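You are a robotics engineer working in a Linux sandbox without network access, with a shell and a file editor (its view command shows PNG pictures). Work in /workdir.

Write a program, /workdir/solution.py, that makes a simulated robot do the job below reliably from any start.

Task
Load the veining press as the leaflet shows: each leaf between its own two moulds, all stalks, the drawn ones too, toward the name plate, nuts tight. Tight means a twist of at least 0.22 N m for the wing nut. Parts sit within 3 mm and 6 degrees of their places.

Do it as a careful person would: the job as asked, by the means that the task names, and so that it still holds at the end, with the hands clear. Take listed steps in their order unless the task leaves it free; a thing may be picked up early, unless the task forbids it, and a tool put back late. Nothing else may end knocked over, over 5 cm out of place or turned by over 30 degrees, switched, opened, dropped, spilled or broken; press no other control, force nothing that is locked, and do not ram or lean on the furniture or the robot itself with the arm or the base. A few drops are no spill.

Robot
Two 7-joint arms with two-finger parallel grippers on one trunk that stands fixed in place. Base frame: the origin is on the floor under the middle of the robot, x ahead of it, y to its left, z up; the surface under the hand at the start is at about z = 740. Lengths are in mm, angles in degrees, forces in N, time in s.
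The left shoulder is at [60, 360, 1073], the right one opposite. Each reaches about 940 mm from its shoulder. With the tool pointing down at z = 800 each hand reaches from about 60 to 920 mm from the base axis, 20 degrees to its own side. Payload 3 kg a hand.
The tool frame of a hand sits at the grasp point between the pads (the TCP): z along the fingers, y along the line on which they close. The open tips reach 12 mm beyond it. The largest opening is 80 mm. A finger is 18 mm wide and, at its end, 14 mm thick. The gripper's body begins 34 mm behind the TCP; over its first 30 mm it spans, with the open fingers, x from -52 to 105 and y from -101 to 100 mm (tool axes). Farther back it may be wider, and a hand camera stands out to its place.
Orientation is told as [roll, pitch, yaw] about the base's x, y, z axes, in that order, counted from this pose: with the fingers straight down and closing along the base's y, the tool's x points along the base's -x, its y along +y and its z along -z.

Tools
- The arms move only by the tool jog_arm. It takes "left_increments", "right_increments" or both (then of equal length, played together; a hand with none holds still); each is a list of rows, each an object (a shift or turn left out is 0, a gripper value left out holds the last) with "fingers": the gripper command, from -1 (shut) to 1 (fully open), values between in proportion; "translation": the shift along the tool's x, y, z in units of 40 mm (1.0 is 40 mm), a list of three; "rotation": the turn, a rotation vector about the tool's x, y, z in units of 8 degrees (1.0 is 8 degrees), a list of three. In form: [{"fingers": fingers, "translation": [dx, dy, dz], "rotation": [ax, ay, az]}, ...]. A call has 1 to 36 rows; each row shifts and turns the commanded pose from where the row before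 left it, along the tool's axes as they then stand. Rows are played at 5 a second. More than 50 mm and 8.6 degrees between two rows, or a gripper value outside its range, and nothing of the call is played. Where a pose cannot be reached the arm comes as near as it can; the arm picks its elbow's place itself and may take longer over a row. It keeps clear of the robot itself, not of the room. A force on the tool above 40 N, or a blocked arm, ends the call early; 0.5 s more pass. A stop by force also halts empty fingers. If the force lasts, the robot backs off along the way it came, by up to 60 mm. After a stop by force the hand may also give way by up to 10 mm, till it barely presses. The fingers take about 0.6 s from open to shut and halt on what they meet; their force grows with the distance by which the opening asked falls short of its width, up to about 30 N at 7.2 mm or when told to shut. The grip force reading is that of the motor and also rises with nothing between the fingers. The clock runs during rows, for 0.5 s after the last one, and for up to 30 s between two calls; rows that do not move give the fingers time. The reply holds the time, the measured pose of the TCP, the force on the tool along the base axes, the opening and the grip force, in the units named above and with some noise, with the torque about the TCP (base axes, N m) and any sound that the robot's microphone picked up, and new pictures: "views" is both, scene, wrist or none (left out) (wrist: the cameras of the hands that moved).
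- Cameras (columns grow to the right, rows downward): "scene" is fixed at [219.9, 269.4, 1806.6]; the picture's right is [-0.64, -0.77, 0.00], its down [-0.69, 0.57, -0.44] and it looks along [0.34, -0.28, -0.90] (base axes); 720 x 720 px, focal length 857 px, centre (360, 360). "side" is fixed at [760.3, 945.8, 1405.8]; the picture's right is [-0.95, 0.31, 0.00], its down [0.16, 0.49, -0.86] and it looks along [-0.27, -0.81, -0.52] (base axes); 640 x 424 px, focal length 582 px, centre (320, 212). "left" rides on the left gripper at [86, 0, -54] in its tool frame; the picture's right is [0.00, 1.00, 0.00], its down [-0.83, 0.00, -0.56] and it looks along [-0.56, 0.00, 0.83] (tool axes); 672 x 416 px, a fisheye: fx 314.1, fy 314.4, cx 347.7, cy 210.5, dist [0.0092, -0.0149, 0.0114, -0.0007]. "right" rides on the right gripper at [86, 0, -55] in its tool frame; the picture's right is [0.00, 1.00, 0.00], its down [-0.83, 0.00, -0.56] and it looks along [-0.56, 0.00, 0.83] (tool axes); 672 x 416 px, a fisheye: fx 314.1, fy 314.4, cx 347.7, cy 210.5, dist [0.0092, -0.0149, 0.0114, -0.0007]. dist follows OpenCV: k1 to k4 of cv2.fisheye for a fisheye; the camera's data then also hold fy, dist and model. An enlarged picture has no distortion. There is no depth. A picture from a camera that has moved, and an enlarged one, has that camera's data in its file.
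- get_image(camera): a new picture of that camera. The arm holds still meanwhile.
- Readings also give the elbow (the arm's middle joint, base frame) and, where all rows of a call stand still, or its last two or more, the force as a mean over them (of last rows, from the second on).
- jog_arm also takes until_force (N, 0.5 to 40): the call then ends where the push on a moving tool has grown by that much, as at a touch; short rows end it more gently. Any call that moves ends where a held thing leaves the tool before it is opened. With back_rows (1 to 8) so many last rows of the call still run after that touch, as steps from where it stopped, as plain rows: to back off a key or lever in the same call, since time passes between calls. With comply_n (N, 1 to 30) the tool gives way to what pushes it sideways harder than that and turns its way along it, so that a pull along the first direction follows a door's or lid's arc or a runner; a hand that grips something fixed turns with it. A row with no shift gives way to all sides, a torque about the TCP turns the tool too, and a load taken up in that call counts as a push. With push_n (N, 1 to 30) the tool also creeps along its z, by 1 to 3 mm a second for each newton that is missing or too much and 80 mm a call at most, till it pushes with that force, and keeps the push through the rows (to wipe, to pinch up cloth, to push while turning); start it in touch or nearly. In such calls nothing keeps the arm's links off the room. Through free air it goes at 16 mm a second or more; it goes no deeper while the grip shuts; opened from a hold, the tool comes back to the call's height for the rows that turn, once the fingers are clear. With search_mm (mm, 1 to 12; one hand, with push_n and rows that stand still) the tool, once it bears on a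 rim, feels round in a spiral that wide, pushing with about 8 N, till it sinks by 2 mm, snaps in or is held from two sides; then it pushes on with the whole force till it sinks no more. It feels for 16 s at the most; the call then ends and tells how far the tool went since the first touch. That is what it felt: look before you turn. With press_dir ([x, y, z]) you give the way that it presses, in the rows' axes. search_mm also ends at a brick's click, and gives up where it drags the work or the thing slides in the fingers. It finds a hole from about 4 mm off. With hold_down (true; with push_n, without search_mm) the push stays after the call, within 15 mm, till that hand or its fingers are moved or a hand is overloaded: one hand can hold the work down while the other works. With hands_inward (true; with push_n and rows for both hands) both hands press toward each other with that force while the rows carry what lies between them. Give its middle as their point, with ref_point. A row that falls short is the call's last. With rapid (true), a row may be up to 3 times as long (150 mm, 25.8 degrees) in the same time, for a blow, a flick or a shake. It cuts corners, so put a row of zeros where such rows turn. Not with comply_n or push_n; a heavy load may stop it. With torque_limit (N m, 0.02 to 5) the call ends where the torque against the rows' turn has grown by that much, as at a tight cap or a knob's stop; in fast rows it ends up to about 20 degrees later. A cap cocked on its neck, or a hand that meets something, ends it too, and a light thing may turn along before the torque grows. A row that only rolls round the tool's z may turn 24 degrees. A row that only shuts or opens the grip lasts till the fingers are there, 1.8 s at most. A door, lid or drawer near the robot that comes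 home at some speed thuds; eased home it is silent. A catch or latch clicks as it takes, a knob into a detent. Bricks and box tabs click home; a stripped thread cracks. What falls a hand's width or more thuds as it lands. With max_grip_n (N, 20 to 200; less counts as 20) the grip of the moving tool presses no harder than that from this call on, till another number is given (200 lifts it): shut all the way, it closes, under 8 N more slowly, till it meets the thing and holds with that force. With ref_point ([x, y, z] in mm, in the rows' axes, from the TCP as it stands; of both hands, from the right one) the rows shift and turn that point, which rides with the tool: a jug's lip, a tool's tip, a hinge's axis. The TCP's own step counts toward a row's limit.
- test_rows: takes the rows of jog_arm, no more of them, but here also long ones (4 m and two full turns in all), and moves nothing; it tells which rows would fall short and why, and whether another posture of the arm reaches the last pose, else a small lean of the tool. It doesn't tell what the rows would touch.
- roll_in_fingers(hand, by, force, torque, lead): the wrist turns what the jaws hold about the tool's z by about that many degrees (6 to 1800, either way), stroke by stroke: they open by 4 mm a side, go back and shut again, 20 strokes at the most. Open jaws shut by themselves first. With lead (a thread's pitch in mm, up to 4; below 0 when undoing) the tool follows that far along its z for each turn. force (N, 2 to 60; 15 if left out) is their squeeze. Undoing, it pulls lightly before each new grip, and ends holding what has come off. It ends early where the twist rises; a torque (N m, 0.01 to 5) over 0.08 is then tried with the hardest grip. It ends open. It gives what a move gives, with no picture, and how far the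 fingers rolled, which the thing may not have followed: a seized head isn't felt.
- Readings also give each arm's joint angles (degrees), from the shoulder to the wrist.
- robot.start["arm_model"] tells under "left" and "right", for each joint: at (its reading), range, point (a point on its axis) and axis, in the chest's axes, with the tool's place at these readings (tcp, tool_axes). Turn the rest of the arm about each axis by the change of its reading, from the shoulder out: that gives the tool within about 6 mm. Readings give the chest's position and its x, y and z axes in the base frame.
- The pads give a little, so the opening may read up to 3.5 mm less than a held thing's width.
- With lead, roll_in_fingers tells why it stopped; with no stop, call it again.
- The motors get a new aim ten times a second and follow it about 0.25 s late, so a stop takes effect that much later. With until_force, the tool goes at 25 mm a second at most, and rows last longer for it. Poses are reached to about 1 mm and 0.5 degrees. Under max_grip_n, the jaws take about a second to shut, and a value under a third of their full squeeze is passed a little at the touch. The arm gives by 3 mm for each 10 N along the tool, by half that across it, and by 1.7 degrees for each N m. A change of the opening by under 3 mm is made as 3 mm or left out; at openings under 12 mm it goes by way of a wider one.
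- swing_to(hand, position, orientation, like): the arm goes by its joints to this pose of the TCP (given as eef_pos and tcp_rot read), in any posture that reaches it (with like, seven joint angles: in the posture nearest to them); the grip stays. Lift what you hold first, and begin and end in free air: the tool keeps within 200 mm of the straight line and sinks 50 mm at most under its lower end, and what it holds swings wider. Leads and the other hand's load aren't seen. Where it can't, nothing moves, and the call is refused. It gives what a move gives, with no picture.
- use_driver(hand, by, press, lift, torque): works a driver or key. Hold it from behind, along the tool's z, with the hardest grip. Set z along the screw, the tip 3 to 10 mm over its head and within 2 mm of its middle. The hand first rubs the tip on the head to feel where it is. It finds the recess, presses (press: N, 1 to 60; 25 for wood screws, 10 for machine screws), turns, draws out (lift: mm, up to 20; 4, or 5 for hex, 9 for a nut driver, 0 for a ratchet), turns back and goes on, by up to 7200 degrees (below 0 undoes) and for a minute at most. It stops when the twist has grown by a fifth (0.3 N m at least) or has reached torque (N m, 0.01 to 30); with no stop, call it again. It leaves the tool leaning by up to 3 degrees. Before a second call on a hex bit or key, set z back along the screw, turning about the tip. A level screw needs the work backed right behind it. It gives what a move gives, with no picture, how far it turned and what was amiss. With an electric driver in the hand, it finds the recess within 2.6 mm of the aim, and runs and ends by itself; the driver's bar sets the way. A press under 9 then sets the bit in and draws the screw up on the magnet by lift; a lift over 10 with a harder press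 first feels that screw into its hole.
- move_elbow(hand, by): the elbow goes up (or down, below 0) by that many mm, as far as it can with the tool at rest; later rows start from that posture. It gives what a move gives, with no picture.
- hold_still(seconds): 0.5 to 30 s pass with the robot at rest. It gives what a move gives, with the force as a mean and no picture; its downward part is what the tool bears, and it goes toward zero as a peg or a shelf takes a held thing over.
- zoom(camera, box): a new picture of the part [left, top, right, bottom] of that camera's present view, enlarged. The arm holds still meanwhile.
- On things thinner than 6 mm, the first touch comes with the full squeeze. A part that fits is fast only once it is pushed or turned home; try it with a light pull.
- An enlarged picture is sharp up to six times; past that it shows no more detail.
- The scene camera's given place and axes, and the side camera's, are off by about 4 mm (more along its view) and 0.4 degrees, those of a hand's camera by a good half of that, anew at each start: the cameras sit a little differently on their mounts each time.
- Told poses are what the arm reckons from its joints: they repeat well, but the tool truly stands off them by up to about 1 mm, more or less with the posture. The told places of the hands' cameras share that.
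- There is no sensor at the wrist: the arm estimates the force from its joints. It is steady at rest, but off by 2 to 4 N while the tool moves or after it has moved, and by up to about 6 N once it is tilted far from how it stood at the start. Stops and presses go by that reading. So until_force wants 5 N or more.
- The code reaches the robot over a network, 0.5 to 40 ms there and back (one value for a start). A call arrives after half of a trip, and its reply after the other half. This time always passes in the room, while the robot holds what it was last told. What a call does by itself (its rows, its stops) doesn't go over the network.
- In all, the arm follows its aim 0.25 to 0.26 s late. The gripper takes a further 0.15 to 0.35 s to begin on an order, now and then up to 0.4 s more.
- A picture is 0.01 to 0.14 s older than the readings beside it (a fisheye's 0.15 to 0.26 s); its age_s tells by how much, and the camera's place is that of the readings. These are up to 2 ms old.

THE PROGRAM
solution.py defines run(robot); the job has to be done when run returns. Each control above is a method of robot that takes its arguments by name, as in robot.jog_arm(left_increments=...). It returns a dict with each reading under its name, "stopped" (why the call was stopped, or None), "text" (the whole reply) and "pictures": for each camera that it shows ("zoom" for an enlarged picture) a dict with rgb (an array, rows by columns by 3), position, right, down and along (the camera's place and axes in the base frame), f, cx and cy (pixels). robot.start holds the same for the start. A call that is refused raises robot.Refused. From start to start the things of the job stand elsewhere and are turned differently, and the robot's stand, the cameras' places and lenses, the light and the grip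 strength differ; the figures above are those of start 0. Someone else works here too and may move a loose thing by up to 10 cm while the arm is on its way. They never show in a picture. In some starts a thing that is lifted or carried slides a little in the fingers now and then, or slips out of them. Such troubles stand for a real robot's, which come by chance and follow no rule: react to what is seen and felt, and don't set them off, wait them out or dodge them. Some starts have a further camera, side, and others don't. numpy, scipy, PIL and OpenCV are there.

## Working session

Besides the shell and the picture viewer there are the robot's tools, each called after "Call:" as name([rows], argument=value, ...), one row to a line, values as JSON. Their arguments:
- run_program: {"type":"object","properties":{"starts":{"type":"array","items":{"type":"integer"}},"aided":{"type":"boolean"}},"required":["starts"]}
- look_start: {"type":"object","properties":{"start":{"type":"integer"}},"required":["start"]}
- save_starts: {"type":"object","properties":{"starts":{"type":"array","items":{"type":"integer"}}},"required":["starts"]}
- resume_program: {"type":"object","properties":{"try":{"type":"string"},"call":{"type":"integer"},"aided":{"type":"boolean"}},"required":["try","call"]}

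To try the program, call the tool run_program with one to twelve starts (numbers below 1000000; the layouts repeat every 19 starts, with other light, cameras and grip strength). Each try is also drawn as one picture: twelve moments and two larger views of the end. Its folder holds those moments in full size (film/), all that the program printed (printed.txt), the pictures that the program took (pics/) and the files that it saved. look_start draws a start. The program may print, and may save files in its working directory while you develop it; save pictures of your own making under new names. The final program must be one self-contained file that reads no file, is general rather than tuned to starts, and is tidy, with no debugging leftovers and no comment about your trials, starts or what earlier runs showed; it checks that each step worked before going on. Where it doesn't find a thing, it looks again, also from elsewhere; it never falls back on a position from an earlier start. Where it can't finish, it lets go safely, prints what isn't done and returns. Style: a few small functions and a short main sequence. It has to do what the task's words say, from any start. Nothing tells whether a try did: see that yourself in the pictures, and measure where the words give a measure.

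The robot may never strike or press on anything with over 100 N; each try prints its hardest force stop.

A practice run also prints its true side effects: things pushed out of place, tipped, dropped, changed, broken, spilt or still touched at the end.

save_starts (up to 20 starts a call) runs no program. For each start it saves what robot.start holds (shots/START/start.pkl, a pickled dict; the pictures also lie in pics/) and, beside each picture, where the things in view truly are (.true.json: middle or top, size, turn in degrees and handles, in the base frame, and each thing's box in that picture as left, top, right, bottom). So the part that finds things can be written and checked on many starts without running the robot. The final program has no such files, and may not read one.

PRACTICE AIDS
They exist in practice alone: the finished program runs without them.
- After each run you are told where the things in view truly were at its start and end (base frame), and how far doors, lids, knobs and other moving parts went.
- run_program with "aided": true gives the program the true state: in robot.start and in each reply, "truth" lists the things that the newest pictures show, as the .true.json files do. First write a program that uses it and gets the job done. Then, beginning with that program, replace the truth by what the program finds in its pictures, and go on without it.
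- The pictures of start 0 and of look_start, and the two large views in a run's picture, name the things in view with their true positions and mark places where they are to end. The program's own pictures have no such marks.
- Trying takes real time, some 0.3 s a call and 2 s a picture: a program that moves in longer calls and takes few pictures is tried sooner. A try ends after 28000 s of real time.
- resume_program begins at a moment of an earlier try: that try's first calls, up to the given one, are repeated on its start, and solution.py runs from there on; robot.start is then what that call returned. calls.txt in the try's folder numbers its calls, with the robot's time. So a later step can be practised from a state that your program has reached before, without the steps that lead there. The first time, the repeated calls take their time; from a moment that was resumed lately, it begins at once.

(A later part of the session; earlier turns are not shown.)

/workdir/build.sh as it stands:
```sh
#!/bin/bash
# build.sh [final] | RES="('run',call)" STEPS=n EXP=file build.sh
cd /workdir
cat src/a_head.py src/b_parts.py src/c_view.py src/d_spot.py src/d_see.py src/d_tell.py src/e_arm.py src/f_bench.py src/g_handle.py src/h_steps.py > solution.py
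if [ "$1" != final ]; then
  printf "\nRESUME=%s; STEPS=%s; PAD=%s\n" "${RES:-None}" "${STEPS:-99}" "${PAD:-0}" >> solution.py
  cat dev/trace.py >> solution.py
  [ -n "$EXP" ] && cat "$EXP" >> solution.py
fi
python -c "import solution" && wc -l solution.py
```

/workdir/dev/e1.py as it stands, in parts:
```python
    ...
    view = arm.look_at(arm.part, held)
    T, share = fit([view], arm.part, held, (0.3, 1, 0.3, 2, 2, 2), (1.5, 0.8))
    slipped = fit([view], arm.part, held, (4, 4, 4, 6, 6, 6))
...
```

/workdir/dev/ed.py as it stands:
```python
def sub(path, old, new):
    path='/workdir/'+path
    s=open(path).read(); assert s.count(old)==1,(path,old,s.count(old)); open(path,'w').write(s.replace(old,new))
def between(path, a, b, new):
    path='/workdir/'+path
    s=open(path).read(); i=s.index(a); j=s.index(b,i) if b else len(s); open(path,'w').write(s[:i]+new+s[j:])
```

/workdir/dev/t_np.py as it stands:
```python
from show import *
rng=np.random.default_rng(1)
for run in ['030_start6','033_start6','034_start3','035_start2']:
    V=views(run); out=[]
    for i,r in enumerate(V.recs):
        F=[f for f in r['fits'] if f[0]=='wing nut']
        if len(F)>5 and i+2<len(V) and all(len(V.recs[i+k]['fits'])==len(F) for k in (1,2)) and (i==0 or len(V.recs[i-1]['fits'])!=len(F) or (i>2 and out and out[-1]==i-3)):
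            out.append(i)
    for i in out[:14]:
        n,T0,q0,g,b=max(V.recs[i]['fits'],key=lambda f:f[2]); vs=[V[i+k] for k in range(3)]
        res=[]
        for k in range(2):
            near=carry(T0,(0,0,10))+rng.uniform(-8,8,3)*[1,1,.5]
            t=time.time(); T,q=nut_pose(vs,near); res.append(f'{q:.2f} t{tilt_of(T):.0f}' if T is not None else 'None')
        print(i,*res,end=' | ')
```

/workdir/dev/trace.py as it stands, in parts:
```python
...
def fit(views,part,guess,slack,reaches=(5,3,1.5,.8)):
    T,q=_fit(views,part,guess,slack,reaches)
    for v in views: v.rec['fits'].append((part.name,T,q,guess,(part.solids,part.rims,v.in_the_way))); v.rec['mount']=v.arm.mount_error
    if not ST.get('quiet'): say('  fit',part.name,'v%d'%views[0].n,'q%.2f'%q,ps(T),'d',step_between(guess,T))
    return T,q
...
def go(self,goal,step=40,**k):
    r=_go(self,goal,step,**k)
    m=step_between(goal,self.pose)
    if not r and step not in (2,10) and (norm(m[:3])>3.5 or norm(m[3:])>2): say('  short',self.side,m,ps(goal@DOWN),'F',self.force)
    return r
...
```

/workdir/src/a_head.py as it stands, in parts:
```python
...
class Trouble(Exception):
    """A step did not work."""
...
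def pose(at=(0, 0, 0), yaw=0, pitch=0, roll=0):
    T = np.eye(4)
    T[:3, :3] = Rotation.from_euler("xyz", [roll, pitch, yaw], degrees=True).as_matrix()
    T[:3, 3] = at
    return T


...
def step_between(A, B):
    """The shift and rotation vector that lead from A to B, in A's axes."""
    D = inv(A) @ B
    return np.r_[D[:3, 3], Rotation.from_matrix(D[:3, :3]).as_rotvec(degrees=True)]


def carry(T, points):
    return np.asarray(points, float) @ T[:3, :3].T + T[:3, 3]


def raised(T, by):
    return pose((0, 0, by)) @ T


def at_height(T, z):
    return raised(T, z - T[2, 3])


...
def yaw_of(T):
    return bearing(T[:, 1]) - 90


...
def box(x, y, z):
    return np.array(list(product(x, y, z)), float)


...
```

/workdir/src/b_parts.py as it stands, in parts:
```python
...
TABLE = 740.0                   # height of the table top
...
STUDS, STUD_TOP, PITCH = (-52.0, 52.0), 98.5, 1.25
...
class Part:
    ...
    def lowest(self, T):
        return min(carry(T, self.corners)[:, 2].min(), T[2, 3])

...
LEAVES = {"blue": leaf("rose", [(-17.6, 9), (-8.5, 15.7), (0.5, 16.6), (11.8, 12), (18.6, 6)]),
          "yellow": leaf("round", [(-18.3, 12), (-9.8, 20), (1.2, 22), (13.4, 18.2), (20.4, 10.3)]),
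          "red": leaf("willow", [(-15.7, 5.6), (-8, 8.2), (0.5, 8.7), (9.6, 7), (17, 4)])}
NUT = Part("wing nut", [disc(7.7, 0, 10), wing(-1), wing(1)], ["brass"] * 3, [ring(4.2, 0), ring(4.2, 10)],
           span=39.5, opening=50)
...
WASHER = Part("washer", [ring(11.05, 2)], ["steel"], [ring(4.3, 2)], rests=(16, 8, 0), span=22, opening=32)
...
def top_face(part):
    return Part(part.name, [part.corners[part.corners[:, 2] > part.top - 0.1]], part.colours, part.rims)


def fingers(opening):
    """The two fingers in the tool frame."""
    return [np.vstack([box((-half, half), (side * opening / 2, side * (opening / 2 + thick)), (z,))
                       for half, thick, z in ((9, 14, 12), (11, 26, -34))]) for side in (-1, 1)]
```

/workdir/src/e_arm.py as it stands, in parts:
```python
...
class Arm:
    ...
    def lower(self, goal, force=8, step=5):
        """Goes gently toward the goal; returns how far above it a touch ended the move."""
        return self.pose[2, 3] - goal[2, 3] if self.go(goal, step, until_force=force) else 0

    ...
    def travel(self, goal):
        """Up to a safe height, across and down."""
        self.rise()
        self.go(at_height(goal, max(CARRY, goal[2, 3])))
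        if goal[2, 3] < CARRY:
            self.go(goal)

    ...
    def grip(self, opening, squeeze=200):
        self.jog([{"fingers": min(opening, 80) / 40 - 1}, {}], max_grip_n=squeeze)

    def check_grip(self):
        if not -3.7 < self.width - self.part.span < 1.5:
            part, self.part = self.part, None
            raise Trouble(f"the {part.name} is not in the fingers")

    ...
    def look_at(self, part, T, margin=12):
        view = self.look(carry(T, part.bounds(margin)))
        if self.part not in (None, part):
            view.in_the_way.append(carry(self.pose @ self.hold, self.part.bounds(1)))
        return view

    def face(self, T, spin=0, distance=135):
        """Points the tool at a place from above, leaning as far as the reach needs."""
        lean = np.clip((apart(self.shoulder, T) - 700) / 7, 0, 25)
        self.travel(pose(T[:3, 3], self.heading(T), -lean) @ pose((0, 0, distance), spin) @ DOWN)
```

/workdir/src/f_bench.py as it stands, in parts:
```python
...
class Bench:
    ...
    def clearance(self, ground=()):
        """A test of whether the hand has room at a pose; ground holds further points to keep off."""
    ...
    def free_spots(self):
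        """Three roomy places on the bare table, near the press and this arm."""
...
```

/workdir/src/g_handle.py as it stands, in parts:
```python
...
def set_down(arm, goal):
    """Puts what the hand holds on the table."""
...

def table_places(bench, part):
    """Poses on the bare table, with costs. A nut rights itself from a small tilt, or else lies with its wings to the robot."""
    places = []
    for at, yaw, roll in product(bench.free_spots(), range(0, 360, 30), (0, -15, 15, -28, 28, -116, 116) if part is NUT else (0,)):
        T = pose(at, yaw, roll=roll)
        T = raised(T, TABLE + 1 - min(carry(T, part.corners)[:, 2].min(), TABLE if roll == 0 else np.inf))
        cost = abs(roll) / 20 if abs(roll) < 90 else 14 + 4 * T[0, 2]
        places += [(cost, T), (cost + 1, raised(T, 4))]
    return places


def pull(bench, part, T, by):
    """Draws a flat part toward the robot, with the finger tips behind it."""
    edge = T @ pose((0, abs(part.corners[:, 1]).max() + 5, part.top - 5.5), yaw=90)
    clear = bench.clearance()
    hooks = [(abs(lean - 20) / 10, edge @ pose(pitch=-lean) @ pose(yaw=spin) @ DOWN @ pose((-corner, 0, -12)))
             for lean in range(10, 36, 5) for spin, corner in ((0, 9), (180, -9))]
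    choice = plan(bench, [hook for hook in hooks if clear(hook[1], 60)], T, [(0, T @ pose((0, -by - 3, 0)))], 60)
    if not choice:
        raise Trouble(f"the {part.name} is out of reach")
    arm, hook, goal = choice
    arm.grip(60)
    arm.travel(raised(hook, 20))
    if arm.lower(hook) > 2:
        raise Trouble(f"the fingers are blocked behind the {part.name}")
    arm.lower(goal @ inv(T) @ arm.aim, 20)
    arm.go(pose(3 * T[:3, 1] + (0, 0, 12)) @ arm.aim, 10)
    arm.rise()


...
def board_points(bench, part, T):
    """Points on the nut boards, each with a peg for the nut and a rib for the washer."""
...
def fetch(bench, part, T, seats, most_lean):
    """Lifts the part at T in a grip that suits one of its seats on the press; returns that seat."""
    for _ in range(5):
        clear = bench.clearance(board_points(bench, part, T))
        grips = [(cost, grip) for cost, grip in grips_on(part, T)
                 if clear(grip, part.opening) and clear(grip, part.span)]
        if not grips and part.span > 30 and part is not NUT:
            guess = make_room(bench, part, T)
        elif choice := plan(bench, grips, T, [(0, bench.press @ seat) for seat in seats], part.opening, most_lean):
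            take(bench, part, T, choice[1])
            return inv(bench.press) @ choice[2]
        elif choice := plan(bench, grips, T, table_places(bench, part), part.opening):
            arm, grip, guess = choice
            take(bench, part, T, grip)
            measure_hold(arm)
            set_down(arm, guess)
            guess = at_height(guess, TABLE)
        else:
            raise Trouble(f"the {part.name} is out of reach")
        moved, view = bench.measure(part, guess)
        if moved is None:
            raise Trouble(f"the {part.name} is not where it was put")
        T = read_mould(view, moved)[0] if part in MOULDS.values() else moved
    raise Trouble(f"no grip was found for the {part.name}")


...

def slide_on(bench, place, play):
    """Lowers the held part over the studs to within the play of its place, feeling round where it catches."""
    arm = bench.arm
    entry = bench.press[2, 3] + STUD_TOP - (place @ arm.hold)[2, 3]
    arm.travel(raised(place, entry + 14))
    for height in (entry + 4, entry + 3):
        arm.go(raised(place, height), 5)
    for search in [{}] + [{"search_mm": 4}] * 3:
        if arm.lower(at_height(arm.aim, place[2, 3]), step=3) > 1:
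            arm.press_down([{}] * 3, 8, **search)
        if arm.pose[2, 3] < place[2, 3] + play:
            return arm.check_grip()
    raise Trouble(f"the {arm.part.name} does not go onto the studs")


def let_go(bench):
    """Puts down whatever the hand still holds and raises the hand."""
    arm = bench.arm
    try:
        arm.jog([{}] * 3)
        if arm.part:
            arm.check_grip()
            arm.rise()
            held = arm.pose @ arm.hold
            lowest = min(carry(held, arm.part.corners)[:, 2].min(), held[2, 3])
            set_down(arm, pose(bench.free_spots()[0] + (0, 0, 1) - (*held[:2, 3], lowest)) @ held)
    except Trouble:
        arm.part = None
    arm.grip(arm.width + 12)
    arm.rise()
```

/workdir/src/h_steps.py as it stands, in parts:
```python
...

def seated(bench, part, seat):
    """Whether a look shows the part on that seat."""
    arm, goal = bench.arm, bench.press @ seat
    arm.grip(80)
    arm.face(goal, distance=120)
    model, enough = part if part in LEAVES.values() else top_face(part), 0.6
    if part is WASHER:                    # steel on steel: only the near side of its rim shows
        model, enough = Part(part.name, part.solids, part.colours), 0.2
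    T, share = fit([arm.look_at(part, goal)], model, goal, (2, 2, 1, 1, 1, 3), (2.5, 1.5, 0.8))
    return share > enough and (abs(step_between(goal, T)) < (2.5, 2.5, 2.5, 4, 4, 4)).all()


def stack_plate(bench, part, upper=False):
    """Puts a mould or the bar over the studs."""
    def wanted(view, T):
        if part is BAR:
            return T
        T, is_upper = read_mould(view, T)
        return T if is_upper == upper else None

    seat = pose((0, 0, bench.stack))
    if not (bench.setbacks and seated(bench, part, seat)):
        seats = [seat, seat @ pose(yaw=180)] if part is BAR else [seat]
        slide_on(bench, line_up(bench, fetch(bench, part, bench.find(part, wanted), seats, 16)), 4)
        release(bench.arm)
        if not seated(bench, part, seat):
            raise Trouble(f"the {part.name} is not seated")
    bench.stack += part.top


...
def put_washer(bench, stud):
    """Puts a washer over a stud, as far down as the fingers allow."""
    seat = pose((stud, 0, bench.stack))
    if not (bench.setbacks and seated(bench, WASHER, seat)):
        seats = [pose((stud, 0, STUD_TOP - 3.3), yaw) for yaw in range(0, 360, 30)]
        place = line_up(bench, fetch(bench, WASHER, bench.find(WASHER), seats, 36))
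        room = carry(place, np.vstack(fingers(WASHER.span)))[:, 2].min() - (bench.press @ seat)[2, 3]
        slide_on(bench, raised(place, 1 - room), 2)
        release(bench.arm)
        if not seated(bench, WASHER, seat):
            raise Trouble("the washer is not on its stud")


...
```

View /tmp/a.png

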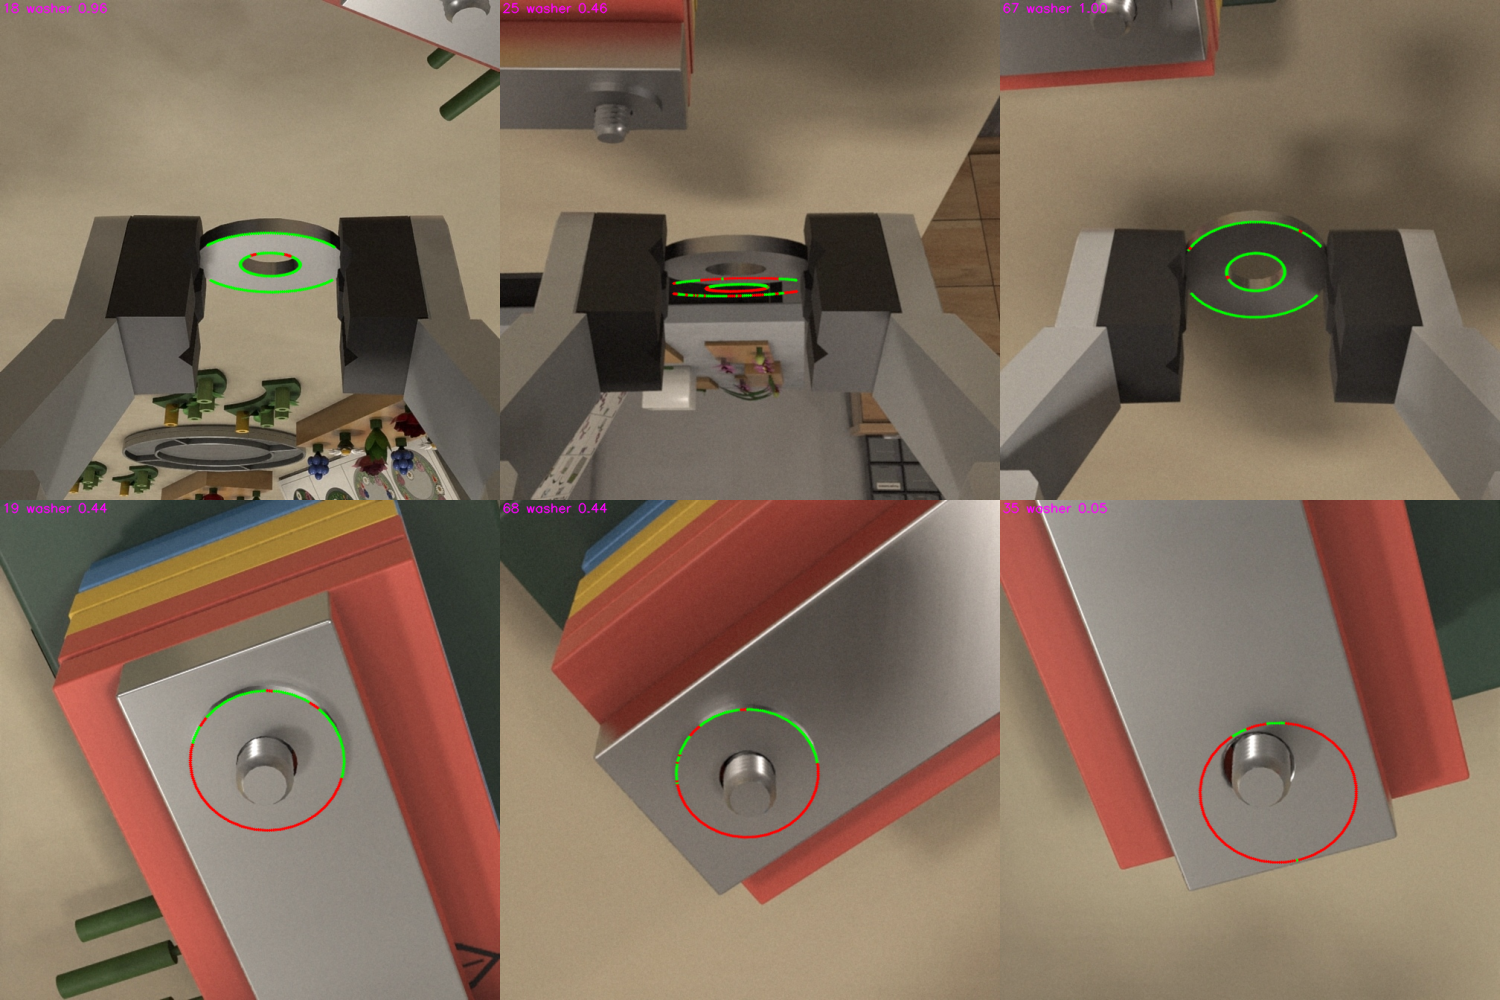

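```bash
cd /workdir/dev && sed -i 's/(0.3, 1, 0.3, 2, 2, 2), (1.5, 0.8))/(0.3, 0.3, 0.3, 2, 2, 2), (1.5, 0.8))/' e1.py && cat >> e1.py <<'EOF'
between(g,'def slide_on','def let_go','''def slide_on(bench, place, play):
    """Lowers the held part over the studs to within the play of its place; where it catches, it tries a little aside."""
    arm = bench.arm
    entry = bench.press[2, 3] + STUD_TOP - (place @ arm.hold)[2, 3]
    arm.travel(raised(place, entry + 14))
    for aside in sorted(box(range(-2, 3), range(-1, 2), (0,)), key=lambda cell: norm(cell * (0.9, 1, 1))):
        trial = pose(carry(pose(yaw=yaw_of(place)), 1.3 * aside)) @ place
        for height in (entry + 4, entry + 3):
            arm.go(raised(trial, height), 5)
        if all(arm.lower(at_height(arm.aim, place[2, 3] + height), force, step) < play
               for height, force, step in ((max(entry - 8, 0), 5.5, 1), (0, 8, 3))):
            return arm.check_grip()
    raise Trouble(f"the {arm.part.name} does not go onto the studs")


''')
sub(g,'''            lowest = min(carry(held, arm.part.corners)[:, 2].min(), held[2, 3])
            set_down(arm, pose(bench.free_spots()[0] + (0, 0, 1) - (*held[:2, 3], lowest)) @ held)
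''','''            set_down(arm, pose(bench.free_spots()[0] + (0, 0, 1) - (*held[:2, 3], arm.part.lowest(held))) @ held)
''')
between(g,'def table_places','def pull','''def table_places(bench, part):
    """Poses on the bare table, with costs. A nut rights itself from a small tilt, or else lies wings to the robot."""
    rolls, places = (0, -15, 15, -28, 28, -116, 116) if part is NUT else (0,), []
    for at, yaw, roll in product(bench.free_spots(), range(0, 360, 30), rolls):
        T = pose(at, yaw, roll=roll)
        T = raised(T, TABLE + 1 - part.lowest(T))
        cost = abs(roll) / 20 if abs(roll) < 90 else 14 + 4 * T[0, 2]
        places += [(cost, T), (cost + 1, raised(T, 4))]
    return places


''')
sub(g,'''    for _ in range(5):
        clear = bench.clearance(board_points(bench, part, T))
''','''    for _ in range(5):
        T = raised(T, max(0, TABLE - part.lowest(T)))
        clear = bench.clearance(board_points(bench, part, T))
''')
h='src/h_steps.py'
between(h,'def seated','def stack_plate','''def seated(bench, part, seat):
    """Whether a look shows the part on that seat."""
    arm, goal, views = bench.arm, bench.press @ seat, []
    model, spins, enough = part if part in LEAVES.values() else top_face(part), (0,), 0.6
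    if part is WASHER:                    # steel on steel: only the near side of its rim shows
        model, spins, enough = Part(part.name, part.solids, part.colours), (-60, 60), 0.27
    arm.grip(80)
    for spin in spins:
        arm.face(goal, spin, 120)
        views.append(arm.look_at(part, goal))
    T, share = fit(views, model, goal, (2, 2, 1, 1, 1, 3), (2.5, 1.5, 0.8))
    return share > enough and (abs(step_between(goal, T)) < (2.5, 2.5, 2.5, 4, 4, 4)).all()


''')
sub(h,'''        room = carry(place, np.vstack(fingers(WASHER.span)))[:, 2].min() - (bench.press @ seat)[2, 3]
        slide_on(bench, raised(place, 1 - room), 2)
''','''        lowest = min(carry(place, np.vstack(fingers(WASHER.span)))[:, 2].min(), (place @ bench.arm.hold)[2, 3])
        slide_on(bench, raised(place, (bench.press @ seat)[2, 3] + 0.5 - lowest), 1.5)
''')
sub(h,"seats, 36))","seats, 28))")
EOF
python e1.py && cd .. && python dev/t_np.py 2>&1 | tail -30
```

```text
13 0.99 t0 0.99 t0 | 28 0.96 t0 0.96 t0 | 38 0.96 t0 0.96 t0 | 47 0.96 t0 0.96 t0 | 58 0.95 t0 0.95 t0 | 61 0.99 t0 0.99 t0 | 71 0.95 t0 0.95 t0 | 74 0.96 t0 0.96 t0 | 83 0.98 t0 0.98 t0 | 92 0.95 t0 0.95 t0 | 101 0.97 t0 0.96 t0 | 6 0.98 t0 0.98 t0 | 13 0.99 t0 0.99 t0 | 20 0.94 t0 0.94 t0 | 23 0.96 t0 0.96 t0 | 34 0.99 t1 0.99 t1 | 41 0.87 t116 0.87 t116 | 52 0.85 t116 0.85 t116 | 63 0.86 t117 0.86 t117 | 74 0.86 t116 0.86 t116 | 85 0.88 t117 0.87 t117 | 97 0.86 t117 0.86 t117 | 102 0.89 t113 0.89 t113 | 69 0.96 t1 0.96 t1 | 74 0.92 t0 0.92 t0 | 81 0.93 t152 0.93 t152 | 86 0.81 t112 0.80 t112 | 97 0.83 t113 0.82 t113 | 113 0.81 t114 0.82 t114 | 116 0.80 t115 0.80 t115 | 129 0.74 t114 0.74 t115 | 132 0.74 t114 0.75 t113 | 144 0.80 t113 0.79 t113 | 160 0.83 t112 0.83 t112 | 163 0.79 t115 0.79 t116 | 
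```

```bash
cd /workdir && grep -n "def grips_on" -A 20 src/g_handle.py | head -30 && grep -n "def slide_on" -A 16 src/g_handle.py && grep -n "def seated" -A 14 src/h_steps.py && RES="[('034_start3',620),('035_start2',535)]" ./build.sh
```

```text
5:def grips_on(part, T):
6-    """The tool's poses for gripping the part at T, each with a cost."""
7-    frame, yaws, most = T @ pose((0, 0, 5)), (0, 180), 15
8-    on_pad = [(-15, 9), (-10, 9), (-15, 10.5), (-18, 9)]
9-    if part in LEAVES.values():
10-        frame, yaws, on_pad = T @ pose((0, -50, 0)), (-90,), [(0, 8), (0, 10), (4, 9), (-4, 9), (0, 11.7)]
11-    elif part is WASHER:
12-        frame, yaws, most, on_pad = pose(carry(T, (0, 0, 1))), range(0, 360, 15), 25, [(5, 9), (5, 10), (0, 11.7)]
13-    elif part is NUT:
14-        frame, most = pose(carry(T, (0, 0, 16.5)), bearing(T[:, 0]) + 90), 55
15-        on_pad = [(0, 2.5), (0, 5), (0, 7), (3, 6), (0, 8.5), (3, 8), (6, 7), (7.5, 8), (4, 9.5), (7.5, 9)]
16-    grips = []
17-    for yaw, lean, (rank, (x, z)) in product(yaws, range(-most, most + 1, 5), enumerate(on_pad)):
18-        if part in (WASHER, NUT):         # toward the lowest corner of the pad
19-            x *= -np.clip(lean / 25, -1, 1)
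20-        grips.append((abs(lean) / 20 + 0.4 * rank, frame @ pose(yaw=yaw, pitch=lean) @ DOWN @ pose((-x, 0, -z))))
21-    return grips
22-
23-
24-def plan(bench, grips, T, goals, opening, most_lean=90):
25-    """The easiest arm, grip and goal for moving a thing from T, or None; after a setback it tries others."""
196:def slide_on(bench, place, play):
197-    """Lowers the held part over the studs to within the play of its place; where it catches, it tries a little aside."""
198-    arm = bench.arm
199-    entry = bench.press[2, 3] + STUD_TOP - (place @ arm.hold)[2, 3]
200-    arm.travel(raised(place, entry + 14))
201-    for aside in sorted(box(range(-2, 3), range(-1, 2), (0,)), key=lambda cell: norm(cell * (0.9, 1, 1))):
202-        trial = pose(carry(pose(yaw=yaw_of(place)), 1.3 * aside)) @ place
203-        for height in (entry + 4, entry + 3):
204-            arm.go(raised(trial, height), 5)
205-        if all(arm.lower(at_height(arm.aim, place[2, 3] + height), force, step) < play
206-               for height, force, step in ((max(entry - 8, 0), 5.5, 1), (0, 8, 3))):
207-            return arm.check_grip()
208-    raise Trouble(f"the {arm.part.name} does not go onto the studs")
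209-
210-
211-def let_go(bench):
212-    """Puts down whatever the hand still holds and raises the hand."""
5:def seated(bench, part, seat):
6-    """Whether a look shows the part on that seat."""
7-    arm, goal, views = bench.arm, bench.press @ seat, []
8-    model, spins, enough = part if part in LEAVES.values() else top_face(part), (0,), 0.6
9-    if part is WASHER:                    # steel on steel: only the near side of its rim shows
10-        model, spins, enough = Part(part.name, part.solids, part.colours), (-60, 60), 0.27
11-    arm.grip(80)
12-    for spin in spins:
13-        arm.face(goal, spin, 120)
14-        views.append(arm.look_at(part, goal))
15-    T, share = fit(views, model, goal, (2, 2, 1, 1, 1, 3), (2.5, 1.5, 0.8))
16-    return share > enough and (abs(step_between(goal, T)) < (2.5, 2.5, 2.5, 4, 4, 4)).all()
17-
18-
19-def stack_plate(bench, part, upper=False):
1317 solution.py
```

Call:
resume_program(try="034_start3", call=620, aided=true)

```text
start 3: the program ran to its end; ended at 1537 s after 521 calls; force stops 0; side effects: none; picture: runs/036_start3/film.png
truly, at the start (base frame, mm): veining press base middle [511.0, 146.0, 789.0], turned 117.0 degrees; blue lower mould middle [627.0, 341.0, 745.0], turned -74.0 degrees; wired rose leaf middle [675.0, 42.0, 755.0], turned -81.0 degrees; blue upper mould middle [728.0, -106.0, 745.0], turned -87.0 degrees; yellow lower mould middle [746.0, 350.0, 745.0], turned -84.0 degrees; wired round leaf middle [653.0, 188.0, 755.0], turned -81.0 degrees; yellow upper mould middle [514.0, -91.0, 745.0], turned -69.0 degrees; red lower mould middle [492.0, 355.0, 745.0], turned -74.0 degrees; wired willow leaf middle [664.0, 115.0, 755.0], turned -81.0 degrees; red upper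 mould middle [634.0, -83.0, 745.0], turned -91.0 degrees; press bar middle [811.0, 174.0, 746.0], turned -93.0 degrees; washer middle [816.0, 366.0, 757.0], turned -90.0 degrees; washer middle [816.0, -34.0, 757.0], turned -90.0 degrees; wing nut middle [816.0, 305.0, 759.0], turned -90.0 degrees; wing nut middle [803.0, -93.0, 754.0], turned 44.0 degrees; red rose pick middle [727.0, -377.0, 769.0], turned -90.0 degrees
truly, at the end (base frame, mm): veining press base middle [510.0, 146.0, 789.0], turned 116.0 degrees; blue lower mould middle [510.0, 145.0, 763.0], turned 117.0 degrees; wired rose leaf middle [528.0, 155.0, 766.0], turned 116.0 degrees; blue upper mould middle [510.0, 147.0, 773.0], turned 116.0 degrees; yellow lower mould middle [510.0, 146.0, 783.0], turned 116.0 degrees; wired round leaf middle [528.0, 156.0, 786.0], turned 116.0 degrees; yellow upper mould middle [511.0, 146.0, 793.0], turned 116.0 degrees; red lower mould middle [511.0, 147.0, 802.0], turned 116.0 degrees; wired willow leaf middle [528.0, 156.0, 805.0], turned 117.0 degrees; red upper mould middle [511.0, 146.0, 812.0], turned 117.0 degrees; press bar middle [510.0, 147.0, 823.0], turned -63.0 degrees; washer middle [487.0, 193.0, 830.0], turned -135.0 degrees; washer middle [533.0, 100.0, 830.0], turned -62.0 degrees; wing nut middle [533.0, 100.0, 842.0], turned -164.0 degrees; wing nut middle [487.0, 193.0, 842.0], turned 10.0 degrees; wreath arc middle [555.0, -495.0, 751.0], turned 0.0 degrees
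touch 1.9 at [ 495.6 -114.   754. ] aim [ 496.4 -114.2  752.1]
[954 1272s] take wing nut w 37.4
[956 1274s]   fit wing nut v40 q0.99 [ 514.  -115.7  879.6] y-4.6 t89.8 d [ 0.3 -0.1  0.  -0.4  1.  -0.4]
[956 1274s]   fit wing nut v40 q0.98 [ 512.4 -115.4  880.3] y-3.5 t89.6 d [ 0.7 -0.7  1.6 -0.   0.6 -0.3]
[977 1310s] nut_pose v41 q0.99 [ 503.1 -110.5  739.7] y62.8 t0.2
[977 1310s] measure wing nut v41 [ 503.1 -110.5  739.7] y62.8 t0.2 q0.99
[981 1320s] plan 366 grips: left grip [ 503.1 -110.6  759. ] y-27.2 t0.0 w19 goal [487.5 192.8 837.5] y26.8 t0.0 w-42 lean 0
[986 1327s]   fit wing nut v44 q1.00 [ 503.2 -110.5  740.1] y63.2 t0.2 d [ 0.1 -0.   0.1 -0.1  0.1  0.4]
[991 1336s] take wing nut w 38.9
[997 1343s]   fit press v45 q0.89 [510.8 146.4 741.7] y-243.5 t0.0 d [ 0.1  0.2  1.7 -0.  -0.  -0.4]
[997 1343s]   fit press v45 q0.89 [510.8 146.4 741.7] y-243.5 t0.0 d [ 0.1  0.1  1.7 -0.  -0.  -0.4]
[999 1344s]   fit wing nut v47 q1.00 [439.7 184.2 873. ] y-201.0 t0.1 d [-0.2 -0.2  0.3 -0.1 -0.4  0. ]
[999 1344s]   fit wing nut v47 q1.00 [439.8 184.  873.2] y-201.5 t0.5 d [-0.3 -0.   0.5 -0.5  0.1 -0.5]
[1004 1351s] lower touch -0.7 at [487.  192.6 855.7] aim [487.6 192.7 856.4]
[1006 1360s] press_down {} to [487.  192.4 854.6] w38.9 F[-1.9  0.8  3.6] 
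[1014 1378s] grip_wings z 835.4 (836.8) w3.1 []
[1021 1391s] grip_wings z 834.7 (834.6) w3.1 ['3.1/0.2']
[1028 1401s] grip_wings z 834.0 (834.1) w3.3 ['3.1/0.2']
[1035 1412s] grip_wings z 833.2 (833.4) w3.3 ['3.1/0.1']
[1042 1423s] grip_wings z 832.8 (832.6) w3.3 ['3.3/0.1']
[1061 1442s] grip_wings z 832.2 (832.2) w3.3 ['3.3/0.1']
[1080 1460s] grip_wings z 831.4 (831.6) w3.1 ['3.3/0.3']
[1099 1480s] grip_wings z 830.9 (830.8) w3.5 ['3.5/0.6']
[1104 1485s] run_down from [487.6 192.9 836.8] y-113.7 t0.0 strokes ['4.2/0.7', '6.8/0.7']
[1104 1485s] ===== 16 fasten_nut -52.0
[1114 1498s] nut_pose v48 q0.95 [533.4 100.  831.4] y16.4 t0.2
[1114 1498s] measure wing nut v48 [533.4 100.  831.4] y16.4 t0.2 q0.95
[1118 1505s] grip_wings z 831.0 (831.4) w3.1 []
[1122 1510s] run_down from [533.4 100.  831.4] y16.4 t0.0 strokes ['6.6/0.8']
[1122 1510s] ===== 17 fasten_nut 52.0
[1132 1522s] nut_pose v51 q0.96 [487.3 192.9 831.2] y10.3 t0.2
[1132 1522s] measure wing nut v51 [487.3 192.9 831.2] y10.3 t0.2 q0.96
[1136 1530s] grip_wings z 830.6 (831.2) w3.1 []
[1140 1534s] run_down from [487.3 192.9 831.2] y10.3 t0.0 strokes ['6.6/0.7']
[1141 1537s] park left twisted [-144.1, 56.7, 130.1, 152.9, -41.4, 75.8, 15.0]
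END real 868 s
```

```bash
cd /workdir && cut -c1-170 runs/036_start3/printed.txt | grep -v -E "grip_wings|fit press" | head -70; RES="[('034_start3',620),('035_start2',535)]" ./build.sh
```

```text
[620 0s] ===== 13 put_washer 52.0
[620 0s] candidates washer [[828, 370], [846, 312], [846, 260]]
[632 841s] measure washer v6 [816.4 366.  757.1] y5.0 t0.0 q1.00
[633 841s] plan 250 grips: left grip [816.4 366.  767.1] y-30.0 t0.0 w-30 goal [488.6 192.7 835.9] y-33.7 t0.0 w-47 lean 0
[639 850s]   fit washer v8 q1.00 [816.3 366.1 757.1] y5.0 t0.1 d [-0.1  0.1 -0.  -0.  -0.  -0. ]
[644 858s] take washer w 19.8
[652 866s]   fit washer v11 q1.00 [441.1 109.2 879.7] y-34.0 t0.1 d [ 0.2  0.1  0.1 -0.   0.1 -0. ]
[652 866s]   fit washer v11 q1.00 [441.1 109.3 879.8] y-34.1 t0.2 d [ 0.1  0.2  0.2  0.   0.1 -0.1]
[657 873s] lower touch 6.6 at [488.9 192.2 849.7] aim [488.5 192.7 843.1]
[660 877s] lower touch 6.8 at [488.3 194.2 849.9] aim [488.  194.5 843.1]
[663 880s] lower touch 6.3 at [488.4 192.  849.4] aim [488.6 191.9 843.1]
[677 900s]   fit washer v12 q0.41 [487.3 192.4 831.1] y-243.3 t0.1 d [-0.2  1.3  0.6  0.1  0.1 -0.2]
[677 900s] ===== 14 fasten_nut -52.0
[677 900s] candidates wing nut [[816, 306], [798, -100]]
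[692 919s] nut_pose v14 q0.99 [816.5 305.3 747.8] y-89.9 t0.3
[692 919s] measure wing nut v14 [816.5 305.3 747.8] y-89.9 t0.3 q0.99
[693 919s] plan 210 grips: left grip [816.4 305.3 766.8] y0.1 t0.0 w4 goal [535.4 100.4 836.5] y-153.1 t0.0 w-34 lean 0
[699 929s]   fit wing nut v17 q1.00 [816.7 305.3 747.9] y-89.9 t0.4 d [ 0.   0.2  0.1  0.  -0.  -0. ]
[704 937s] take wing nut w 38.9
[712 945s]   fit wing nut v20 q0.98 [446.9 194.9 870.2] y-28.0 t0.4 d [0.3 0.1 0.1 0.1 0.1 0.4]
[712 945s]   fit wing nut v20 q1.00 [446.7 194.3 870.7] y-28.3 t0.6 d [ 0.4 -0.5  0.6  0.1 -0.5  0.1]
[719 961s] press_down {} to [533.7  99.6 854.2] w38.9 F[-1.7  1.9  4. ] 
[816 1082s] run_down from [534.4 100.  836.6] y59.4 t0.0 strokes ['6.8/0.8']
[816 1082s] ===== 15 fasten_nut 52.0
[816 1082s] candidates wing nut [[798, -100]]
[833 1106s] nut_pose v21 q0.86 [796.9 -86.5 759.6] y42.2 t116.6
[833 1106s] measure wing nut v21 [796.9 -86.5 759.6] y42.2 t116.6 q0.89
[833 1106s] plan 11 grips: none
[834 1106s] plan 11 grips: right grip [809.  -98.9 762.7] y-226.1 t20.0 w-115 goal [ 510.  -112.   752.3] y-90.0 t116.0 w30 lean 21
[840 1116s]   fit wing nut v24 q0.68 [796.3 -86.1 759.7] y42.5 t116.7 d [ 0.1  0.3 -0.7 -0.1  0.2 -0.1]
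[843 1121s] lower touch 2.9 at [808.6 -97.9 762.7] aim [808.4 -98.5 759.8]
[846 1126s] take wing nut w 38.9
[848 1127s]   fit wing nut v25 q0.83 [796.2 -85.7 881.9] y42.3 t116.2 d [-0.5 -0.1 -0.4  0.5 -0.6  0.1]
[848 1127s]   fit wing nut v25 q0.77 [796.4 -85.3 881.9] y42.1 t117.0 d [-1.  -0.  -0.5 -0.3  0.1  0.2]
[869 1156s] nut_pose v26 q0.87 [ 509.4 -112.5  751.8] y-89.3 t115.1
[869 1156s] measure wing nut v26 [ 509.4 -112.5  751.8] y-89.3 t115.1 q0.87
[869 1156s] plan 62 grips: none
[870 1156s] plan 62 grips: right grip [ 494.5 -112.3  753.3] y-0.5 t0.0 w30 goal [ 510.  -112.   752.3] y-90.0 t116.0 w30 lean 1
[876 1167s]   fit wing nut v29 q0.84 [ 509.7 -112.7  752.2] y-89.5 t115.4 d [-0.1 -0.2 -0.4 -0.2 -0.1  0.1]
[879 1171s] lower touch 1.9 at [ 494.6 -112.4  752.6] aim [ 494.8 -112.5  750.7]
[882 1176s] take wing nut w 38.9
[884 1177s]   fit wing nut v30 q0.97 [ 510.1 -113.1  884.6] y-90.0 t115.4 d [ 0.1 -0.1 -0.2 -0.   0.2  0.2]
[884 1177s]   fit wing nut v30 q0.99 [ 510.5 -113.1  884.4] y-90.3 t115.4 d [ 0.1  0.3 -0.4 -0.1  0.2  0.4]
[905 1202s] nut_pose v31 q0.89 [ 510.  -111.8  750.9] y-268.5 t113.0
[905 1202s] measure wing nut v31 [ 510.  -111.8  750.9] y-268.5 t113.0 q0.89
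[905 1202s] plan 38 grips: none
[906 1202s] plan 38 grips: right grip [ 494.8 -111.6  753. ] y-0.4 t0.0 w30 goal [ 510.  -112.   756.3] y90.0 t116.0 w30 lean 3
[912 1213s]   fit wing nut v34 q0.84 [ 510.  -112.   752.3] y-268.3 t113.8 d [ 0.2  1.1 -0.6  0.8  0.  -0.1]
[915 1217s] lower touch 1.5 at [ 495.1 -111.7  752.8] aim [ 494.8 -111.8  751.3]
[918 1222s] take wing nut w 38.9
[920 1223s]   fit wing nut v35 q0.92 [ 509.  -111.7  885.1] y-268.9 t114.9 d [ 0.1 -0.1  0.1  1.1  0.5  0.3]
[920 1223s]   fit wing nut v35 q0.98 [ 509.7 -111.7  884.6] y-269.7 t115.1 d [ 0.1 -0.8 -0.4  1.3  0.3  0.7]
[941 1248s] nut_pose v36 q0.83 [ 514.1 -115.3  748.3] y-4.0 t89.9
[941 1248s] measure wing nut v36 [ 514.1 -115.3  748.3] y-4.0 t89.9 q0.85
[941 1248s] plan 224 grips: none
[942 1248s] plan 224 grips: right grip [ 496.4 -114.   755.2] y-4.2 t10.0 w34 goal [ 510.  -112.   744.6] y-120.0 t28.0 w-137 lean 53
[948 1263s]   fit wing nut v39 q0.98 [ 514.  -115.5  748.2] y-3.3 t89.7 d [-0.3 -0.   0.   0.2  0.2  0.4]
[951 1267s] lower touch 1.9 at [ 495.6 -114.   754. ] aim [ 496.4 -114.2  752.1]
[954 1272s] take wing nut w 37.4
[956 1274s]   fit wing nut v40 q0.99 [ 514.  -115.7  879.6] y-4.6 t89.8 d [ 0.3 -0.1  0.  -0.4  1.  -0.4]
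[956 1274s]   fit wing nut v40 q0.98 [ 512.4 -115.4  880.3] y-3.5 t89.6 d [ 0.7 -0.7  1.6 -0.   0.6 -0.3]
[977 1310s] nut_pose v41 q0.99 [ 503.1 -110.5  739.7] y62.8 t0.2
[977 1310s] measure wing nut v41 [ 503.1 -110.5  739.7] y62.8 t0.2 q0.99
[981 1320s] plan 366 grips: left grip [ 503.1 -110.6  759. ] y-27.2 t0.0 w19 goal [487.5 192.8 837.5] y26.8 t0.0 w-42 lean 0
[986 1327s]   fit wing nut v44 q1.00 [ 503.2 -110.5  740.1] y63.2 t0.2 d [ 0.1 -0.   0.1 -0.1  0.1  0.4]
[991 1336s] take wing nut w 38.9
[999 1344s]   fit wing nut v47 q1.00 [439.7 184.2 873. ] y-201.0 t0.1 d [-0.2 -0.2  0.3 -0.1 -0.4  0. ]
[999 1344s]   fit wing nut v47 q1.00 [439.8 184.  873.2] y-201.5 t0.5 d [-0.3 -0.   0.5 -0.5  0.1 -0.5]
[1004 1351s] lower touch -0.7 at [487.  192.6 855.7] aim [487.6 192.7 856.4]
[1006 1360s] press_down {} to [487.  192.4 854.6] w38.9 F[-1.9  0.8  3.6] 
1317 solution.py
```

Call:
resume_program(try="035_start2", call=535, aided=true)

```text
start 2: the program ran to its end; ended at 1478 s after 532 calls; force stops 1, the hardest at 40 N; side effects: none; picture: runs/037_start2/film.png
truly, at the start (base frame, mm): veining press base middle [500.0, 162.0, 789.0], turned -6.0 degrees; blue lower mould middle [641.0, 365.0, 745.0], turned -89.0 degrees; wired rose leaf middle [773.0, 54.0, 755.0], turned -86.0 degrees; blue upper mould middle [778.0, -69.0, 745.0], turned -84.0 degrees; yellow lower mould middle [782.0, 357.0, 745.0], turned -81.0 degrees; wired round leaf middle [764.0, 202.0, 755.0], turned -86.0 degrees; yellow upper mould middle [527.0, -26.0, 745.0], turned -101.0 degrees; red lower mould middle [547.0, 317.0, 745.0], turned -85.0 degrees; wired willow leaf middle [768.0, 128.0, 755.0], turned -86.0 degrees; red upper mould middle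 [649.0, -65.0, 745.0], turned -103.0 degrees; press bar middle [684.0, 129.0, 746.0], turned -90.0 degrees; washer middle [867.0, 343.0, 757.0], turned -91.0 degrees; washer middle [856.0, -46.0, 757.0], turned -86.0 degrees; wing nut middle [842.0, 282.0, 750.0], turned -96.0 degrees; wing nut middle [861.0, -107.0, 759.0], turned -86.0 degrees; red rose pick middle [777.0, -377.0, 769.0], turned -90.0 degrees
truly, at the end (base frame, mm): veining press base middle [499.0, 162.0, 789.0], turned -6.0 degrees; blue lower mould middle [500.0, 161.0, 763.0], turned -6.0 degrees; wired rose leaf middle [498.0, 142.0, 766.0], turned -6.0 degrees; blue upper mould middle [499.0, 162.0, 773.0], turned -6.0 degrees; yellow lower mould middle [499.0, 161.0, 783.0], turned -6.0 degrees; wired round leaf middle [498.0, 141.0, 786.0], turned -6.0 degrees; yellow upper mould middle [500.0, 161.0, 793.0], turned -6.0 degrees; red lower mould middle [499.0, 161.0, 803.0], turned -6.0 degrees; wired willow leaf middle [497.0, 142.0, 806.0], turned -6.0 degrees; red upper mould middle [500.0, 162.0, 813.0], turned -6.0 degrees; press bar middle [500.0, 161.0, 824.0], turned -6.0 degrees; washer middle [448.0, 168.0, 830.0], turned -133.0 degrees; washer middle [551.0, 157.0, 831.0], turned -33.0 degrees; wing nut middle [842.0, 282.0, 750.0], turned -96.0 degrees; wing nut middle [448.0, 167.0, 842.0], turned 10.0 degrees; nut board middle [866.0, 307.0, 748.0], turned -92.0 degrees
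y-5.9 t0.0 d [-0.   0.2  1.  -0.  -0.   0. ]
[885 1216s] candidates wing nut [[850, 280], [824, 308]]
[900 1236s] nut_pose v51 q0.92 [847.9 281.4 760.3] y83.8 t151.7
[900 1236s] measure wing nut v51 [847.9 281.4 760.3] y83.8 t151.7 q0.92
[900 1236s] plan 2 grips: none
[900 1236s] plan 2 grips: none
Setback: the wing nut is out of reach
[919 1265s] candidates nut board [[858, -80], [780, 78], [870, 306], [774, 186], [820, 40]]
[930 1283s] measure_boards ['[858.4 -81.8 739.7] y-265.7 t0.0', '[866.8 306.7 740.1] y88.6 t0.0']
[936 1290s]   fit press v61 q0.73 [499.6 161.1 741.4] y-5.9 t0.0 d [-0.  -0.3  1.4 -0.  -0.   0. ]
[936 1290s]   fit press v61 q0.73 [499.6 161.1 741.4] y-5.9 t0.0 d [-0.  -0.3  1.4 -0.  -0.   0. ]
[936 1290s] candidates wing nut [[844, 272], [824, 308]]
[951 1310s] nut_pose v63 q0.92 [847.5 281.5 760.5] y-96.1 t152.0
[951 1310s] measure wing nut v63 [847.5 281.5 760.5] y-96.1 t152.0 q0.92
[951 1310s] plan 2 grips: none
[951 1310s] plan 2 grips: none
Setback: the wing nut is out of reach
[970 1336s] candidates nut board [[780, 76], [870, 308], [852, -82], [774, 184], [820, 40]]
[983 1358s] measure_boards ['[866.9 306.6 740. ] y88.6 t0.0', '[858.4 -81.7 739.7] y-265.6 t0.0']
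[991 1370s]   fit press v73 q0.76 [499.8 161.3 741. ] y-5.9 t0.0 d [ 0.2  0.2  1.  -0.  -0.   0. ]
[991 1370s]   fit press v73 q0.76 [499.8 161.3 741. ] y-5.9 t0.0 d [ 0.2  0.2  1.  -0.  -0.   0. ]
[991 1370s] candidates wing nut [[844, 272], [824, 308]]
[1006 1389s] nut_pose v75 q0.93 [847.6 281.5 760.4] y83.9 t151.8
[1006 1389s] measure wing nut v75 [847.6 281.5 760.4] y83.9 t151.8 q0.94
[1006 1389s] plan 2 grips: none
[1006 1389s] plan 2 grips: none
Setback: the wing nut is out of reach
[1025 1415s] candidates nut board [[780, 76], [774, 184], [858, -82], [870, 308], [820, 40]]
[1043 1447s] measure_boards ['[858.4 -81.6 739.7] y-265.7 t0.0', '[866.6 306.6 740. ] y88.6 t0.0']
[1049 1454s]   fit press v86 q0.76 [499.7 161.5 741.2] y-5.9 t0.0 d [-0.1  0.1  1.2 -0.  -0.  -0. ]
[1049 1454s]   fit press v86 q0.75 [499.7 161.5 741.1] y-5.9 t0.0 d [-0.1  0.2  1.1 -0.  -0.  -0. ]
[1049 1454s] candidates wing nut [[850, 280], [824, 308]]
[1064 1474s] nut_pose v88 q0.92 [847.9 281.5 760.1] y83.8 t151.8
[1064 1474s] measure wing nut v88 [847.9 281.5 760.1] y83.8 t151.8 q0.93
[1064 1474s] plan 0 grips: none
[1064 1474s] plan 0 grips: none
Setback: the wing nut is out of reach
Stopped: too many setbacks. Not done: wing nut, last check of a nut, last check of a nut
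END real 697 s
```

```bash
cd /workdir && cut -c1-220 runs/037_start2/printed.txt | grep -v -E "grip_wings|fit press" | head -50; grep -n -i "stop" runs/037_start2/calls.txt | cut -c1-200 | tail; python dev/show.py 037_start2 "[51,52,53]" 3 500
```

```text
[535 0s] ===== 13 put_washer 52.0
[535 0s] candidates washer [[856, -46], [900, 134], [904, 304], [904, 214], [900, -64]]
[547 745s] measure washer v7 [855.8 -45.6 755.2] y5.0 t0.1 q1.00
[548 745s] plan 218 grips: right grip [856.5 -45.3 766.5] y30.0 t25.0 w-8 goal [551.7 155.1 835.6] y54.1 t0.0 w-33 lean 25
[554 753s]   fit washer v9 q1.00 [855.5 -45.7 755.3] y4.9 t0.3 d [-0.4  0.   0.1  0.1 -0.2 -0. ]
[559 761s] take washer w 19.8
[569 772s]   fit washer v12 q0.99 [412.9 130.5 871.6] y54.1 t0.2 d [-0.   0.1  0.1 -0.2  0.1 -0. ]
[569 772s]   fit washer v12 q0.63 [411.4 128.3 873.4] y54.4 t6.2 d [-2.7  0.1  1.9  4.  -4.6  0.2]
[585 796s]   fit washer v13 q0.43 [551.1 156.7 829.5] y-6.1 t0.1 d [ 0.2 -0.3 -0.2 -0.   0.1 -0. ]
[585 796s] ===== 14 fasten_nut -52.0
[585 796s] candidates wing nut [[858, -106], [842, 268], [826, 310]]
[600 818s] nut_pose v15 q0.95 [ 860.7 -106.4  746.6] y-85.4 t0.8
[600 818s] measure wing nut v15 [ 860.7 -106.4  746.6] y-85.4 t0.8 q0.96
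[602 818s] plan 235 grips: none
[603 818s] plan 235 grips: right grip [ 859.4 -106.5  765.4] y4.6 t25.0 w13 goal [ 602. -152.  741.] y-30.0 t0.0 w-39 lean 24
[609 831s]   fit wing nut v18 q1.00 [ 860.3 -106.3  746.6] y-85.4 t0.8 d [-0.1 -0.4 -0.1 -0.  -0.  -0. ]
[614 839s] take wing nut w 38.7
[616 840s]   fit wing nut v19 q0.69 [ 861.2 -106.9  866.8] y-85.4 t1.5 d [-0.1  0.2  0.7 -2.2 -0.5  0.1]
[616 840s]   fit wing nut v19 q0.70 [ 861.2 -106.8  866.9] y-85.3 t1.6 d [-0.2  0.2  0.7 -2.4 -0.2  0.2]
[637 870s] nut_pose v20 q0.99 [ 602.4 -151.7  738.9] y-209.9 t0.2
[637 870s] measure wing nut v20 [ 602.4 -151.7  738.9] y-209.9 t0.2 q0.99
[638 870s] plan 366 grips: right grip [ 602.4 -151.8  759. ] y60.1 t0.0 w-39 goal [447.5 168.  835.7] y-186.1 t0.0 w-30 lean 0
[644 879s]   fit wing nut v23 q0.99 [ 602.1 -152.3  739.9] y-210.0 t0.3 d [ 0.   0.6 -0.1 -0.1 -0.  -0.1]
[649 886s] take wing nut w 38.7
[657 897s]   fit wing nut v26 q0.90 [430.3 202.  871.3] y-37.0 t0.9 d [ 0.5 -0.  -0.   0.1  0.8 -0.6]
[657 897s]   fit wing nut v26 q1.00 [429.9 201.1 870.6] y-36.7 t0.6 d [ 0.7 -1.  -0.7 -0.2  0.2 -0.3]
[662 904s] lower touch 0.3 at [447.2 167.1 856. ] aim [447.2 167.  855.7]
[664 913s] press_down {} to [447.3 166.9 854.4] w38.7 F[-5.4 -3.9  5.5] 
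[773 1044s] run_down from [447.5 167.3 835.6] y51.7 t0.0 strokes ['7.0/0.7']
[773 1044s] ===== 15 fasten_nut 52.0
[773 1044s] candidates wing nut [[842, 268], [826, 310]]
[790 1071s] nut_pose v27 q0.92 [847.6 281.5 760.3] y-96.0 t151.9
[790 1071s] measure wing nut v27 [847.6 281.5 760.3] y-96.0 t151.9 q0.92
[790 1071s] plan 2 grips: none
[790 1071s] plan 2 grips: none
Setback: the wing nut is out of reach
[809 1098s] candidates nut board [[870, 308], [852, -82], [780, 76], [774, 184], [808, 220]]
[819 1118s] measure_boards ['[866.7 306.8 740. ] y89.1 t0.0', '[857.4 -82.3 739.6] y-265.8 t0.0']
[827 1130s] candidates wing nut [[844, 272], [824, 308]]
[842 1149s] nut_pose v38 q0.92 [847.7 281.6 760.3] y83.8 t151.7
[842 1149s] measure wing nut v38 [847.7 281.6 760.3] y83.8 t151.7 q0.92
[842 1149s] plan 2 grips: none
[842 1149s] plan 2 grips: none
Setback: the wing nut is out of reach
[861 1177s] candidates nut board [[780, 76], [774, 184], [870, 306], [856, -82], [820, 34]]
[877 1204s] measure_boards ['[866.8 306.6 740.1] y88.6 t0.0', '[858.4 -81.9 739.7] y-265.7 t0.0']
[885 1216s] candidates wing nut [[850, 280], [824, 308]]
[900 1236s] nut_pose v51 q0.92 [847.9 281.4 760.3] y83.8 t151.7
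[900 1236s] measure wing nut v51 [847.9 281.4 760.3] y83.8 t151.7 q0.92
[900 1236s] plan 2 grips: none
```

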